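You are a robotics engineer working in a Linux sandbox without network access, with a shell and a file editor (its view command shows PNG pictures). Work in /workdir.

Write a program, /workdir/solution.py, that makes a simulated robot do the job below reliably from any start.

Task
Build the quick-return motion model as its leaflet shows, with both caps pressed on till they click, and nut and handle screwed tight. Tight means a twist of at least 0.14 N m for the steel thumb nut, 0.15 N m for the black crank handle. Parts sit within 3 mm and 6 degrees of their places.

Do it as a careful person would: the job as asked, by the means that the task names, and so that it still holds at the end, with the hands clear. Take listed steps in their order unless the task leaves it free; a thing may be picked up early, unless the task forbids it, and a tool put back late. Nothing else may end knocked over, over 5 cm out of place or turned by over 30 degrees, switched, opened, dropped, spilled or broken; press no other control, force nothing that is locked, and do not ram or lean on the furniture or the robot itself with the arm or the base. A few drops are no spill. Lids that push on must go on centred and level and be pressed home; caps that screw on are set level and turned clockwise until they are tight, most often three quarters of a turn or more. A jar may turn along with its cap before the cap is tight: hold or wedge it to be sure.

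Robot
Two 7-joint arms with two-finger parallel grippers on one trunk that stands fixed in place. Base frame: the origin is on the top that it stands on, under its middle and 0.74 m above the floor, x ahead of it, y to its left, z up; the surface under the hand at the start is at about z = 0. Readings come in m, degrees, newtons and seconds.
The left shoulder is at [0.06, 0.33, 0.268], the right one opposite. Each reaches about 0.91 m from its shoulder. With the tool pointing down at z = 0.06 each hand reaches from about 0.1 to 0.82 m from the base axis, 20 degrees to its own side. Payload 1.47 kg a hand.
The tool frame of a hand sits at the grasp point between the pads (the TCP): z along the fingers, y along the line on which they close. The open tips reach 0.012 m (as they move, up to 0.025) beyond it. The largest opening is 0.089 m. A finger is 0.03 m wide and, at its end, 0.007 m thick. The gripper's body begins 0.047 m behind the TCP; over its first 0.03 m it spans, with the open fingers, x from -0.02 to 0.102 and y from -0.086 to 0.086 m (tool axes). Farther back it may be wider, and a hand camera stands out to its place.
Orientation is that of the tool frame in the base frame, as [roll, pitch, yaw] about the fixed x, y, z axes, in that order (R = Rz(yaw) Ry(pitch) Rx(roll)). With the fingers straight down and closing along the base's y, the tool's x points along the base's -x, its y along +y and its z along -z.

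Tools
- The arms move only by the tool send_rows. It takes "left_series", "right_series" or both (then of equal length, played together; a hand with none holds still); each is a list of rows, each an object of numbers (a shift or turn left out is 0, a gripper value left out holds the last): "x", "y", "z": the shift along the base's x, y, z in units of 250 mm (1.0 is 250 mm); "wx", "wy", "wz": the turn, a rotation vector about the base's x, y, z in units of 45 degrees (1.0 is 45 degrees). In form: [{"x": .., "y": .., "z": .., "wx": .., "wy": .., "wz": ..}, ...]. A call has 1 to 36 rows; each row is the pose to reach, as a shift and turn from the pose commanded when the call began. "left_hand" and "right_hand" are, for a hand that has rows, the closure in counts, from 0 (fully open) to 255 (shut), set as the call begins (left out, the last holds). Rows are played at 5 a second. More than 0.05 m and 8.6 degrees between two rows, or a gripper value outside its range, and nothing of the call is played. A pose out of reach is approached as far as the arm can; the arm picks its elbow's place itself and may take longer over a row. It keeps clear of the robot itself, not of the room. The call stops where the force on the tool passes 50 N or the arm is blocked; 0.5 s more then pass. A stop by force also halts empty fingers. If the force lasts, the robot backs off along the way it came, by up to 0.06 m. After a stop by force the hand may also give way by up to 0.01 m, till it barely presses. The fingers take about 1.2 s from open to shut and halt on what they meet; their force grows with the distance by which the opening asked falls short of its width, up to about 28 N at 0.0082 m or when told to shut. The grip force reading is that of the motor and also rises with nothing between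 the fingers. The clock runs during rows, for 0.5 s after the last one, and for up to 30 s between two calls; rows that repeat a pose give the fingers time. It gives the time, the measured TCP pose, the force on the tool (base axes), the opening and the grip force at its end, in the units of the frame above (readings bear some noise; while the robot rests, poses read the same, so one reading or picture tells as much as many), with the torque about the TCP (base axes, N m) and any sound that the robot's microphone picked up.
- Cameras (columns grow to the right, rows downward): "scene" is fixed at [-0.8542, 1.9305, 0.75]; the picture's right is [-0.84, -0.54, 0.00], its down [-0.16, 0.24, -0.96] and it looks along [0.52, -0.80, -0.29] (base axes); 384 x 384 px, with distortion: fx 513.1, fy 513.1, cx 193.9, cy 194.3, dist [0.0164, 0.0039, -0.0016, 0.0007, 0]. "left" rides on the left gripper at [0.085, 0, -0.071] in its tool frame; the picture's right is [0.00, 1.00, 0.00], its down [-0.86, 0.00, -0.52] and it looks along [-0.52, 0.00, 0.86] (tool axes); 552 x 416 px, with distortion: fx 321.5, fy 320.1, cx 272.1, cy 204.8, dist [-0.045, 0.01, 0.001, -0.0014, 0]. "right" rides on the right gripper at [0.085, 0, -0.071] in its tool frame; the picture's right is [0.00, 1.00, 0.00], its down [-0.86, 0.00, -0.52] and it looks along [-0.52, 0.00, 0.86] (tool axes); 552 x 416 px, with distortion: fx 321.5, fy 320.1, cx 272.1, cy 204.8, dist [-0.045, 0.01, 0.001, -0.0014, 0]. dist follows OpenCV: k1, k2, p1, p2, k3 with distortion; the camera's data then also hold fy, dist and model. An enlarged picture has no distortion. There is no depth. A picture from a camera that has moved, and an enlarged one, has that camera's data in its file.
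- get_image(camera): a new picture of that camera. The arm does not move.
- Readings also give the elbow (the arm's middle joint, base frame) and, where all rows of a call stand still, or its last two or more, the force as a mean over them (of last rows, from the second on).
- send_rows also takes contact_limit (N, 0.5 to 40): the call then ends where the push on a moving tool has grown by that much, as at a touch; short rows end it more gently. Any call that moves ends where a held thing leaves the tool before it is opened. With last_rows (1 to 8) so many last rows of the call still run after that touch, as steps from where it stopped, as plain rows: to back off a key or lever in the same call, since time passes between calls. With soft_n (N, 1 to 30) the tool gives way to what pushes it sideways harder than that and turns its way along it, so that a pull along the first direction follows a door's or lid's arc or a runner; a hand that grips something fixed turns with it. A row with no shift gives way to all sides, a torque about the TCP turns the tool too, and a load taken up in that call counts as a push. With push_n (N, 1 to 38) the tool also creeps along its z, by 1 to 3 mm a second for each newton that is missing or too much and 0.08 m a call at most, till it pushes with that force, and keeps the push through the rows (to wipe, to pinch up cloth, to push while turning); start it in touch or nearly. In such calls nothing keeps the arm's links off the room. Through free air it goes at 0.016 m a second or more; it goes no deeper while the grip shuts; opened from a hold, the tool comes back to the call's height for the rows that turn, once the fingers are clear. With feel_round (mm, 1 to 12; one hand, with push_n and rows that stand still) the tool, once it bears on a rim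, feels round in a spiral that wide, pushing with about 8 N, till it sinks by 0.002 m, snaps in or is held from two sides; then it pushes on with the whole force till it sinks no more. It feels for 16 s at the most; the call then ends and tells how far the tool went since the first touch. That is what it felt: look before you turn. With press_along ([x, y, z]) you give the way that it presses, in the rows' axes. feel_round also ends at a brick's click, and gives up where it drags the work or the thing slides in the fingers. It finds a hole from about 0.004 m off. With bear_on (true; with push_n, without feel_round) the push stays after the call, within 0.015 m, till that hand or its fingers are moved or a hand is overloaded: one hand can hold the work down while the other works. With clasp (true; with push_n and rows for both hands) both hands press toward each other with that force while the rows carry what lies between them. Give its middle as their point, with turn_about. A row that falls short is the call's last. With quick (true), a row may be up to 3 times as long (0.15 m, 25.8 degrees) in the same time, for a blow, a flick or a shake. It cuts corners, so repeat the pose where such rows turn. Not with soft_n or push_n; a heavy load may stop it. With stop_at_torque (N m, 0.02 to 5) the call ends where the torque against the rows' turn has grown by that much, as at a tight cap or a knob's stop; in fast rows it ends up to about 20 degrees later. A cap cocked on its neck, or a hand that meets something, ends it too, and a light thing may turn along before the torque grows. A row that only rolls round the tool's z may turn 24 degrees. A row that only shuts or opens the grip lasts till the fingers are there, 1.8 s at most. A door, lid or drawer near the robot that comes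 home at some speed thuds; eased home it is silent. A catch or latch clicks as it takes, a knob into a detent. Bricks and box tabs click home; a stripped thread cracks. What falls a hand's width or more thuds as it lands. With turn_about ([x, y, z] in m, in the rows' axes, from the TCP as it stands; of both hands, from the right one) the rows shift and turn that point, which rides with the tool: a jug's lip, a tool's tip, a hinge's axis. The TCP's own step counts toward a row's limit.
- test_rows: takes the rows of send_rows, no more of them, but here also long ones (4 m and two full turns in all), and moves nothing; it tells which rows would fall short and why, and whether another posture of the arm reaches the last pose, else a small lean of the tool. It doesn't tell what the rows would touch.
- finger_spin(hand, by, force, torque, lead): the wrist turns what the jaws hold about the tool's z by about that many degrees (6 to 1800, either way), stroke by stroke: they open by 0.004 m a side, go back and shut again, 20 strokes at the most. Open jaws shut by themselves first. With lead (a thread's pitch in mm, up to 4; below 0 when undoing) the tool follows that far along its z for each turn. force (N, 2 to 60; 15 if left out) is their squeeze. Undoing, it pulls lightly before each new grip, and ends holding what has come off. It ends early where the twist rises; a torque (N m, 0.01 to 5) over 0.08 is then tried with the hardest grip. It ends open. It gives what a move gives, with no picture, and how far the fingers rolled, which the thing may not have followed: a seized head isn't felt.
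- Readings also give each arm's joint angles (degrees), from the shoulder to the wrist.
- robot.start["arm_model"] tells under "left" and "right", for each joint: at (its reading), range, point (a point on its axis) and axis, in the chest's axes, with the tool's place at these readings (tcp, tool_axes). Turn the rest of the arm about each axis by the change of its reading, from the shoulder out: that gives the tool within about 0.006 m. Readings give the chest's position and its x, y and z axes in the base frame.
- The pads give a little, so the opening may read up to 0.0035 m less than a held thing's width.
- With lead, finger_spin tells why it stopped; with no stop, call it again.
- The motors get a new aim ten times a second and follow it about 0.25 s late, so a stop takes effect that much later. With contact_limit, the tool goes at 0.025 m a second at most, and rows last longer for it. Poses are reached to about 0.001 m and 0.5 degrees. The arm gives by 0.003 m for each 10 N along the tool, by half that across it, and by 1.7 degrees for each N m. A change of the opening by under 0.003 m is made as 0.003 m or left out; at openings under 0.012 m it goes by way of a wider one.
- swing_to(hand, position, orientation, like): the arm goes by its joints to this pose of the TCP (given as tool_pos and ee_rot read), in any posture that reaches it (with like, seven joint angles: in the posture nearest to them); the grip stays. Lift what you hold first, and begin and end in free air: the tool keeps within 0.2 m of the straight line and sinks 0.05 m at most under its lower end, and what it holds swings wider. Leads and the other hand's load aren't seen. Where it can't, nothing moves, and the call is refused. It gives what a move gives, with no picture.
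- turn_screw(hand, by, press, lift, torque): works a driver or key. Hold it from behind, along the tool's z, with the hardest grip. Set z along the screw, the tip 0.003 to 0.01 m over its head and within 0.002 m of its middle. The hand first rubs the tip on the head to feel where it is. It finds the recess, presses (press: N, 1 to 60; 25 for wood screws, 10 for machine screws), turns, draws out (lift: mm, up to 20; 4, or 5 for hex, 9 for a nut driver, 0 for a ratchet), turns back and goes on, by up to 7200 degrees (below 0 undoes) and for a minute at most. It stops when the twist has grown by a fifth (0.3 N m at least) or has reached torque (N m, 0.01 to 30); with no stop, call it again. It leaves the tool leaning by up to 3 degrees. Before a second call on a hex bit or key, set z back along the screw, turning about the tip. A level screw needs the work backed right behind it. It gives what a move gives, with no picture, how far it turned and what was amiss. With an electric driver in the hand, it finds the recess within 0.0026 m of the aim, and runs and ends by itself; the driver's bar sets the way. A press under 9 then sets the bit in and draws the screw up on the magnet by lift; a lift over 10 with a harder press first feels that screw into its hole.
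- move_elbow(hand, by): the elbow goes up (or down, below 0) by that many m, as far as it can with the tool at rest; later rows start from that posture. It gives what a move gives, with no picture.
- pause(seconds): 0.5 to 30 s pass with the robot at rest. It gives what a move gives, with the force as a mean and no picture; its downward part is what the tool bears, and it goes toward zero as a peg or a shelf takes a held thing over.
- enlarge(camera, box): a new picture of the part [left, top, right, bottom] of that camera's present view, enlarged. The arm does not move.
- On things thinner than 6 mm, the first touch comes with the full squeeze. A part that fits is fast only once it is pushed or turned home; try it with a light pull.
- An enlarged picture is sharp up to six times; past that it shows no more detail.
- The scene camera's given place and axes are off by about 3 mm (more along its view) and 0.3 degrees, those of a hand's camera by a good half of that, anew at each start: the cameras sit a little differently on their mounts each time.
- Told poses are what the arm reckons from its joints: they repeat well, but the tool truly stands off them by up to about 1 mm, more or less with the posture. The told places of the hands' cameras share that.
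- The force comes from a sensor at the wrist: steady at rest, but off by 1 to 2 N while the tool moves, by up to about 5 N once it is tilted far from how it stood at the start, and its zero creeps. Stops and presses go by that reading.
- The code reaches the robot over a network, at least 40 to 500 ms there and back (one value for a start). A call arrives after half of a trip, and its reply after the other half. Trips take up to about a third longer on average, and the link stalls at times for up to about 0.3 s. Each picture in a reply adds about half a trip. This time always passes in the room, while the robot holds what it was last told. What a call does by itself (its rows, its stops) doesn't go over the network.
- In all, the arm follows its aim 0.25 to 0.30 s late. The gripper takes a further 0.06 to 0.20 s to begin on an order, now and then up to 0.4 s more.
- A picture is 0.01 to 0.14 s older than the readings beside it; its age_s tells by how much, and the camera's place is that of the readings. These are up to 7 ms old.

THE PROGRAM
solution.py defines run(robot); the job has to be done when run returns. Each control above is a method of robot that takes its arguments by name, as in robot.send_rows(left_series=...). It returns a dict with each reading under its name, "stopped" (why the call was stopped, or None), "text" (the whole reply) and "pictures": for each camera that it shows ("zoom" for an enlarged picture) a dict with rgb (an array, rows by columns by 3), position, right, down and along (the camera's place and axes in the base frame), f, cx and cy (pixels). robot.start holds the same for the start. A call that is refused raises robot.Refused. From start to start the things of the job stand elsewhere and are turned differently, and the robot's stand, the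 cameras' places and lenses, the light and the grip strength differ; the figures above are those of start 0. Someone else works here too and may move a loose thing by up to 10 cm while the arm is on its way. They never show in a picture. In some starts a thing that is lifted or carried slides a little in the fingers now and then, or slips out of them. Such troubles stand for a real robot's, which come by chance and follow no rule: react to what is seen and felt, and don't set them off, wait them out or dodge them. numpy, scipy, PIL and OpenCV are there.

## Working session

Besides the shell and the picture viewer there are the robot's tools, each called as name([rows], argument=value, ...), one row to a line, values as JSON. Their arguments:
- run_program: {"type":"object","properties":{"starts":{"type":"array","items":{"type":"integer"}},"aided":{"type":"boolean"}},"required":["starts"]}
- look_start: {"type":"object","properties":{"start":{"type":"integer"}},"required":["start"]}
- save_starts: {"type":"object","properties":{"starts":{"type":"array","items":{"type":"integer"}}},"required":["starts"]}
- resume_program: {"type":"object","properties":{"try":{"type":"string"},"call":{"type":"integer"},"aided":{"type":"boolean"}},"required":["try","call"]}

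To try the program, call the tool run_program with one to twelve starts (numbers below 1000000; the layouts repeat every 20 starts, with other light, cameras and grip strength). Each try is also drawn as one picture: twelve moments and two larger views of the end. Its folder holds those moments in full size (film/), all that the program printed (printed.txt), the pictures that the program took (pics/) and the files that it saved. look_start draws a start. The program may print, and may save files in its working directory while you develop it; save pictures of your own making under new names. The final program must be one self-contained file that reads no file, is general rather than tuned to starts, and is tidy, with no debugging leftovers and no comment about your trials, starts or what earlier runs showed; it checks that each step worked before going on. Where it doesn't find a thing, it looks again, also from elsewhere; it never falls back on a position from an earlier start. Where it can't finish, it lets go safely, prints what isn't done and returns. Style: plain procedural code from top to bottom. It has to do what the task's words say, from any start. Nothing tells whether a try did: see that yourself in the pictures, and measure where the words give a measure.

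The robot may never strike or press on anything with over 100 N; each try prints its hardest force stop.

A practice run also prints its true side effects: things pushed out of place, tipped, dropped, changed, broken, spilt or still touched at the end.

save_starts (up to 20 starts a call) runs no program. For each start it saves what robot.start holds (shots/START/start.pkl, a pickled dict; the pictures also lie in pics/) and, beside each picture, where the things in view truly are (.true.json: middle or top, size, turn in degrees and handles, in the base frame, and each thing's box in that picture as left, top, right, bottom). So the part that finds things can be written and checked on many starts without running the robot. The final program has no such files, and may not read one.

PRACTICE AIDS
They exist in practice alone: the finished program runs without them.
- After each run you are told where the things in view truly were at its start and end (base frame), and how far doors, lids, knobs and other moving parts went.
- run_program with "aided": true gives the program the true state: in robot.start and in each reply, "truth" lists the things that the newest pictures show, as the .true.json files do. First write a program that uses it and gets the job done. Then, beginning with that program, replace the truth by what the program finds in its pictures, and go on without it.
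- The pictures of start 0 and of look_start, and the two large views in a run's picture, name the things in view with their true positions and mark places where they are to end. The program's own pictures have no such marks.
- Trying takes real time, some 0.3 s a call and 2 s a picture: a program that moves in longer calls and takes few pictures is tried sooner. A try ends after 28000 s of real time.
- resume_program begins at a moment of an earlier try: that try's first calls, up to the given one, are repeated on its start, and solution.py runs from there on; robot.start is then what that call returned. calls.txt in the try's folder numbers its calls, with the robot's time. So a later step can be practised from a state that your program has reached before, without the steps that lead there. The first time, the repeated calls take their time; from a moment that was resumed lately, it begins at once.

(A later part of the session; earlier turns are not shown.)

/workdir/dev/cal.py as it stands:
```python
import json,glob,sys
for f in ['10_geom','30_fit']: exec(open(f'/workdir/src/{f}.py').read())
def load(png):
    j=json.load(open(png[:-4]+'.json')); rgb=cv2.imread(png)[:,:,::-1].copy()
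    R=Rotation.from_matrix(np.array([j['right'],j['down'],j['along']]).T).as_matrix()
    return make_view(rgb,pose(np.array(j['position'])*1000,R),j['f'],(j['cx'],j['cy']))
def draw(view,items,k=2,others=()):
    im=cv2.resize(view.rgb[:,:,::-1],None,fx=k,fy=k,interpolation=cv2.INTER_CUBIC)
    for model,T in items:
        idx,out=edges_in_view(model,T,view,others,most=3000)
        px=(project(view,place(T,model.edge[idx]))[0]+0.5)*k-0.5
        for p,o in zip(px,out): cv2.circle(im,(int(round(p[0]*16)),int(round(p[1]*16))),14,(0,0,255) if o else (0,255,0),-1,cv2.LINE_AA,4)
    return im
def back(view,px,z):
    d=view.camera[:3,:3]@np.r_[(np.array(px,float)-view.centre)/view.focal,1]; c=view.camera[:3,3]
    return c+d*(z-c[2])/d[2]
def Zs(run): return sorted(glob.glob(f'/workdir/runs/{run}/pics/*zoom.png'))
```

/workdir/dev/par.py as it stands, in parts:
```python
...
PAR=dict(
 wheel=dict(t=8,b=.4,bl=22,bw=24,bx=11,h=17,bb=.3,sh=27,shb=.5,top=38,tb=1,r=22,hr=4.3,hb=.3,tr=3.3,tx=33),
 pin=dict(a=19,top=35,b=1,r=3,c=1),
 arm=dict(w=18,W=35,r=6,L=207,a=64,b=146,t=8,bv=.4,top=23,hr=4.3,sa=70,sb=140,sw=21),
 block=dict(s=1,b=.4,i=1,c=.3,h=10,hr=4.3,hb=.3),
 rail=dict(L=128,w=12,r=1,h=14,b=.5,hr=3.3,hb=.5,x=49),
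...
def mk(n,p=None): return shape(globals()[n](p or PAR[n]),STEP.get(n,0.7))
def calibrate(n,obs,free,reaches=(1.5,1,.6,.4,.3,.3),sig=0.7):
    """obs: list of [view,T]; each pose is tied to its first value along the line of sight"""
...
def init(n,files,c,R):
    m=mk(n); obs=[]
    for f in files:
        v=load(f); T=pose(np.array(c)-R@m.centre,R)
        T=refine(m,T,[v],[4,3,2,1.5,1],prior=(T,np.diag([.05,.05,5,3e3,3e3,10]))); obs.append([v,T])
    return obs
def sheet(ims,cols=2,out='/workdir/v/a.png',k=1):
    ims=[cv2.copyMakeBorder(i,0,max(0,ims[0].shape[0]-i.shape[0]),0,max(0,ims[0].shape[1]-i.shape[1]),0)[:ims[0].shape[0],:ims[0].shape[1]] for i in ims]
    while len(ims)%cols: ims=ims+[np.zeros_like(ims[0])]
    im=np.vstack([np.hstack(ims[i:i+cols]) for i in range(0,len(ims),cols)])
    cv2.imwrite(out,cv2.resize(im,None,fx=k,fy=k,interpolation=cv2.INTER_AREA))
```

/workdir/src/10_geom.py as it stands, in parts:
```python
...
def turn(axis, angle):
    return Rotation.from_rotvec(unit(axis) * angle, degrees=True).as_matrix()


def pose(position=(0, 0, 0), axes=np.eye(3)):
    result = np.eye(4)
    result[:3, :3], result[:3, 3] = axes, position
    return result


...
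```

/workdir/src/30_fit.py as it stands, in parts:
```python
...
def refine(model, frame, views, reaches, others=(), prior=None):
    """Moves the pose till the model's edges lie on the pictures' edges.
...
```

View /workdir/v/a.png

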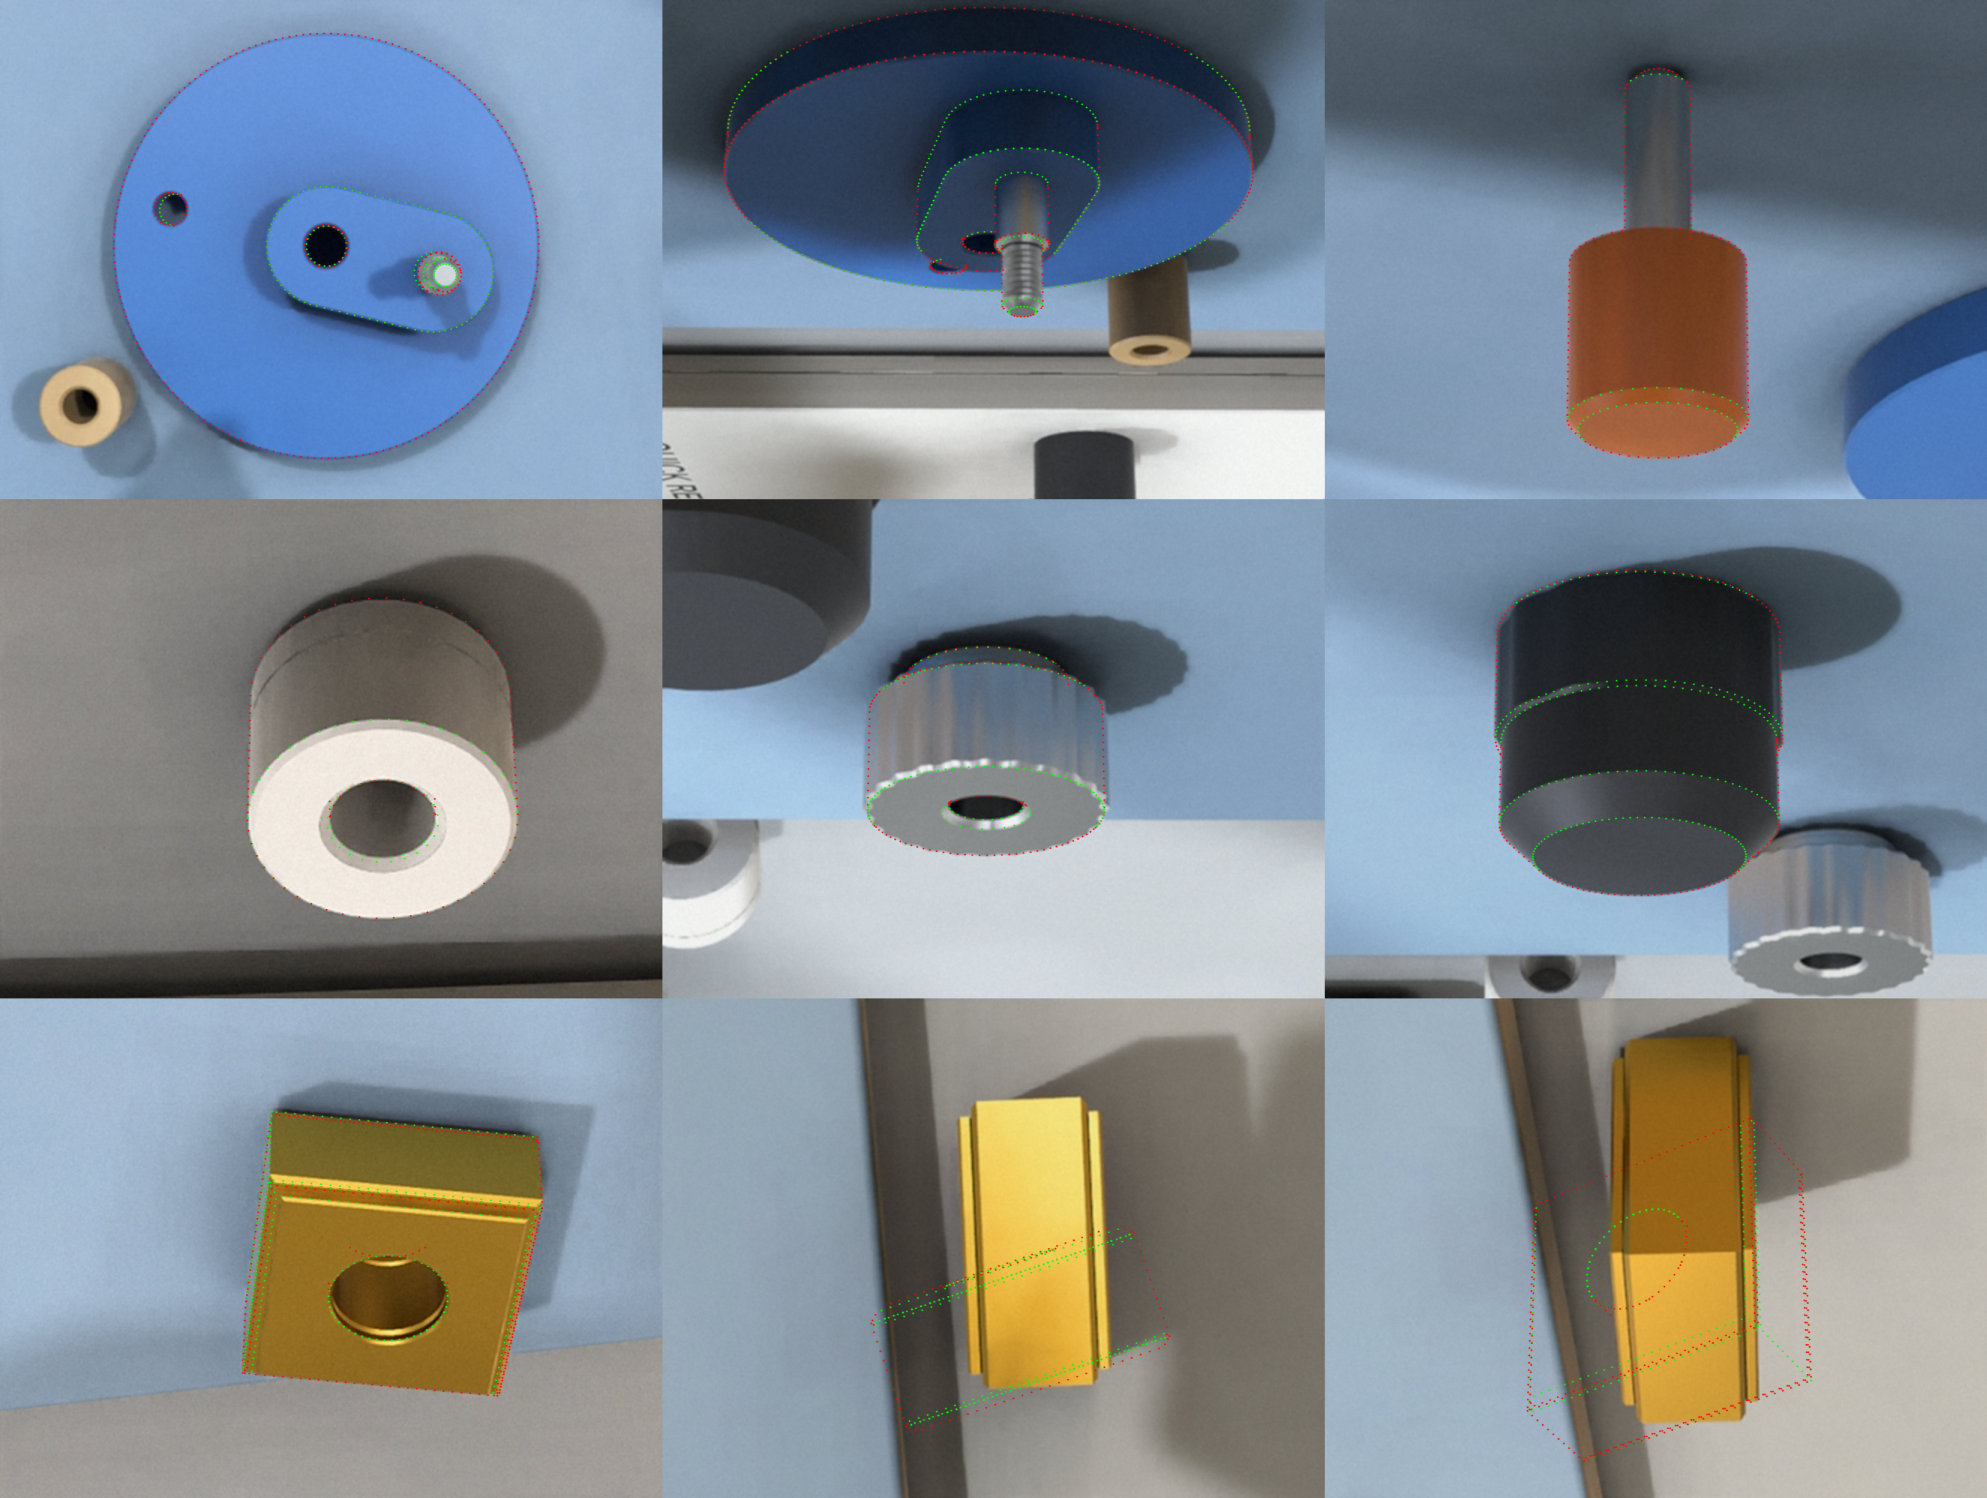

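View /workdir/v/b.png

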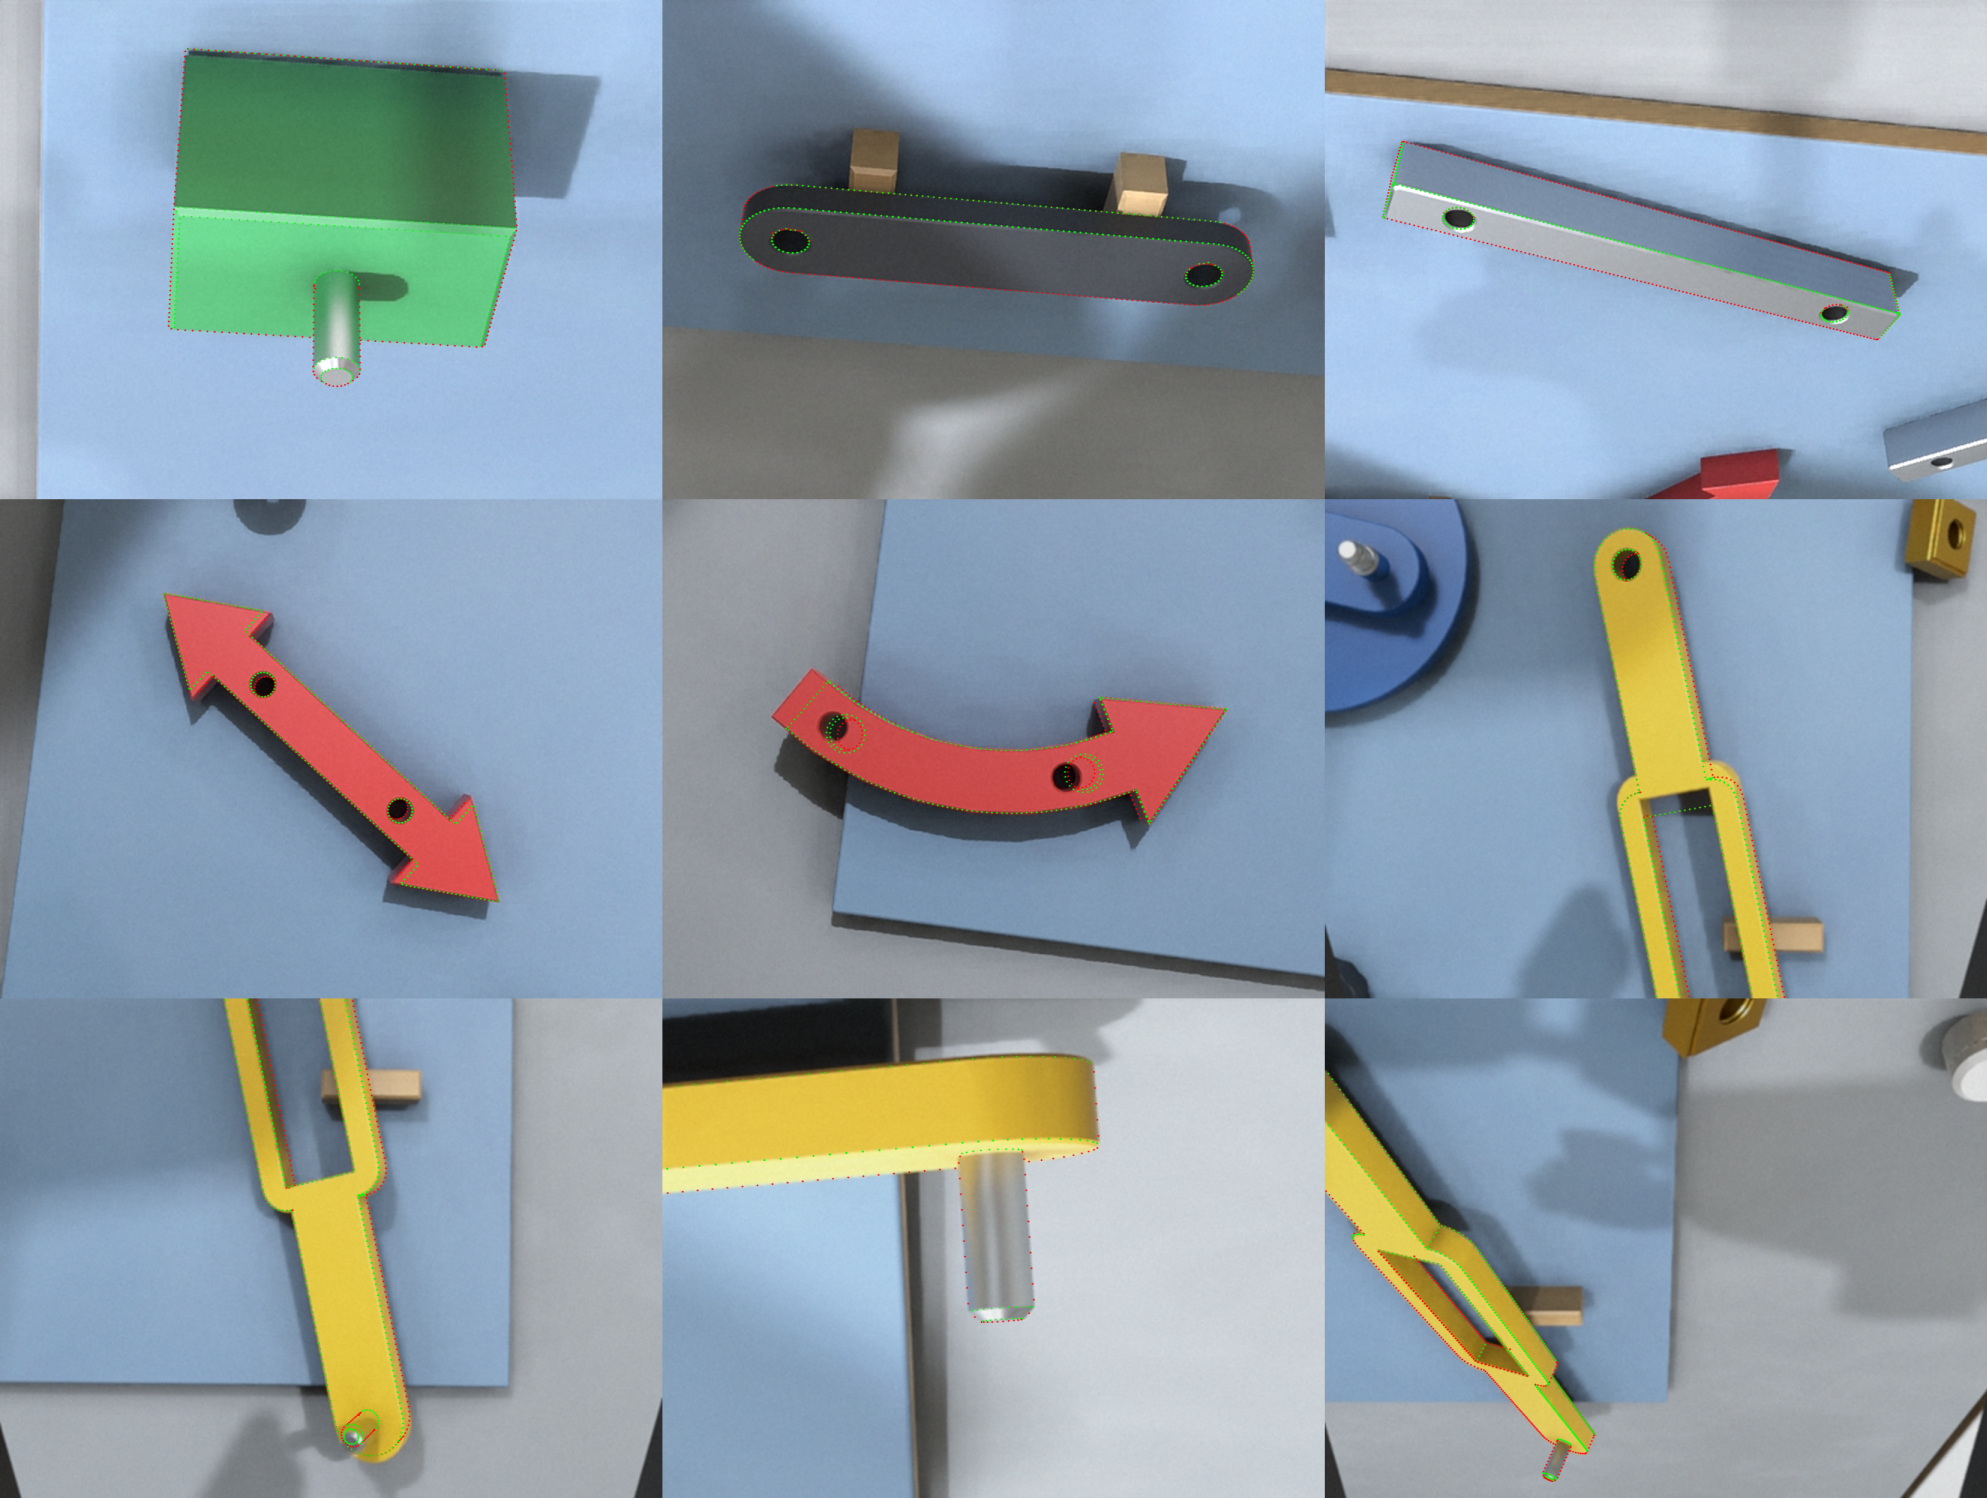

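```bash
cd /workdir; cat > dev/c2.py <<'E'
exec(open('/workdir/dev/cal.py').read()); exec(open('/workdir/dev/par.py').read())
a=Zs('005_start0'); b=Zs('007_start0'); c=Zs('007_start1'); d=Zs('007_start11'); e=Zs('007_start17'); f=Zs('004_start0')
I=np.eye(3); F=turn(X,180); al=lambda n,ex=(): [k for k in PAR[n] if k not in ex]
PAR['double'].update(a=32,W=14); PAR['curved'].update(a0=-139.5,a1=-73,h0=-129,h1=-84,at=-51.2,Rt=66); PAR['arm'].update(w=20,L=205,a=63,b=144,sa=70,sb=137,r=7)
PAR['block'].update(s=1.2,b=.4,i=1,c=.3)
ims=[]
ims+=calibrate('block',init('block',d[:3],(500,252,10),turn(Z,93)@turn(X,90))+init('block',[c[1]],(290,290,13),turn(Z,-7)),['s','i','hr','h'],reaches=(.5,.3,.2,.2))[:3]
ims+=calibrate('double',init('double',[a[21]],(334,-340,14),turn(Z,47)),al('double',['h','b','hb']))
ims+=calibrate('curved',init('curved',[a[22]],(427,-393,14),turn(Z,93)),al('curved',['h','h0','b','hb']))
ims+=calibrate('arm',init('arm',[a[4],a[5],b[3],a[13]],(410,437,25),turn(Z,11)@turn(X,21)),al('arm',['L','bv']))[:1]
calibrate('wheel',init('wheel',[a[0],b[0],a[9]],(306,329,27),turn(Z,76)),al('wheel',['b','bb','shb','hb']))
calibrate('rail',init('rail',[a[18],b[11]],(331,-186,15),turn(Z,-22)),['x','hr','L'])
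calibrate('link',init('link',[a[20],b[10]],(227,-348,21),turn(Z,-7)),['x','hr','L','w'])
sheet(ims,3,k=0.5)
for v,pts in [(load(b[6]),dict(base=((310,1200),17),top=((310,1058),37))),(load(b[7]),dict())]:
    pass
m=mk('board'); T=pose((297,51,0),turn(Z,-91)); obs=[]
vs=[load(x) for x in f[5:]]
T=refine(m,T,vs,[5,4,3,2,1],prior=(T,np.diag([.05,.05,50,3e6,3e6,10]))); print(T.round(3))
obs=[[v,T.copy()] for v in vs]
ims=[draw(v,[(m,T)],1) for v in vs]
vs=[load(x) for x in b[6:9]]
ims+=[draw(v,[(m,pose((296.5,51.5,0),turn(Z,-90.7)))],1) for v in vs]
sheet(ims,3,'/workdir/v/b.png')
E
time python3 dev/c2.py
```

```text
block s=1.38 i=0.99 hr=4.28 h=10.26
    [501.7 254.2  10. ] [90.2 -0.  92.4]
    [501.3 254.5  10. ] [89.8  0.8 92.6]
    [502.2 253.   10. ] [90.1  0.1 95.9]
    [289.7 290.7  13. ] [ 0.3  0.3 -6.9]
double L=54.18 a=32.14 W=14.36 w=6.50 hr=2.82 x=22.18
    [ 333.2 -338.1   14.4] [-0.3 -0.5 47.3]
curved R=64.13 w=6.67 W=14.21 a0=-139.04 a1=-72.66 Rt=66.28 at=-51.34 hr=2.80 h1=-83.60
    [ 426.3 -392.7   14.1] [-1.6  0.6 94.2]
arm w=20.55 W=35.28 r=7.23 a=62.51 b=143.98 t=7.51 top=22.74 hr=3.90 sa=70.01 sb=137.09 sw=20.58
    [407.9 437.6  25. ] [17.3 -0.5 11.5]
    [406.2 437.2  25.1] [17.3 -0.2 11.4]
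    [409.4 437.7  24.9] [19.6 -0.6 12.8]
    [404.6 436.3  24.8] [19.9 -0.7 11.9]
wheel t=7.98 bl=22.18 bw=23.95 bx=10.99 h=17.78 sh=27.94 top=38.30 tb=1.00 r=22.08 hr=4.23 tr=3.25 tx=33.03
    [304.6 328.9  27.5] [ 0.3 -0.  76.5]
    [304.5 330.5  27.3] [ 0.1  0.1 76.7]
    [303.8 329.6  27.3] [-0.   0.1 76.4]
rail x=48.23 hr=3.22 L=127.93
    [ 329.7 -184.7   15.1] [ -0.2   0.3 -22.2]
    [ 331.3 -184.4   14.6] [ -0.8  -0.  -22.2]
link x=37.62 hr=3.32 L=93.19 w=18.19
    [ 226.2 -347.    21.3] [-0.   0.5 -7.4]
    [ 228.  -346.6   20.8] [ 0.2  0.  -7.5]
[[-1.20000e-02  1.00000e+00  0.00000e+00  2.95509e+02]
 [-1.00000e+00 -1.20000e-02 -0.00000e+00  5.22340e+01]
 [-0.00000e+00 -0.00000e+00  1.00000e+00  2.80000e-02]
 [ 0.00000e+00  0.00000e+00  0.00000e+00  1.00000e+00]]
real	0m5.724s
user	0m7.268s
sys	0m0.127s
```

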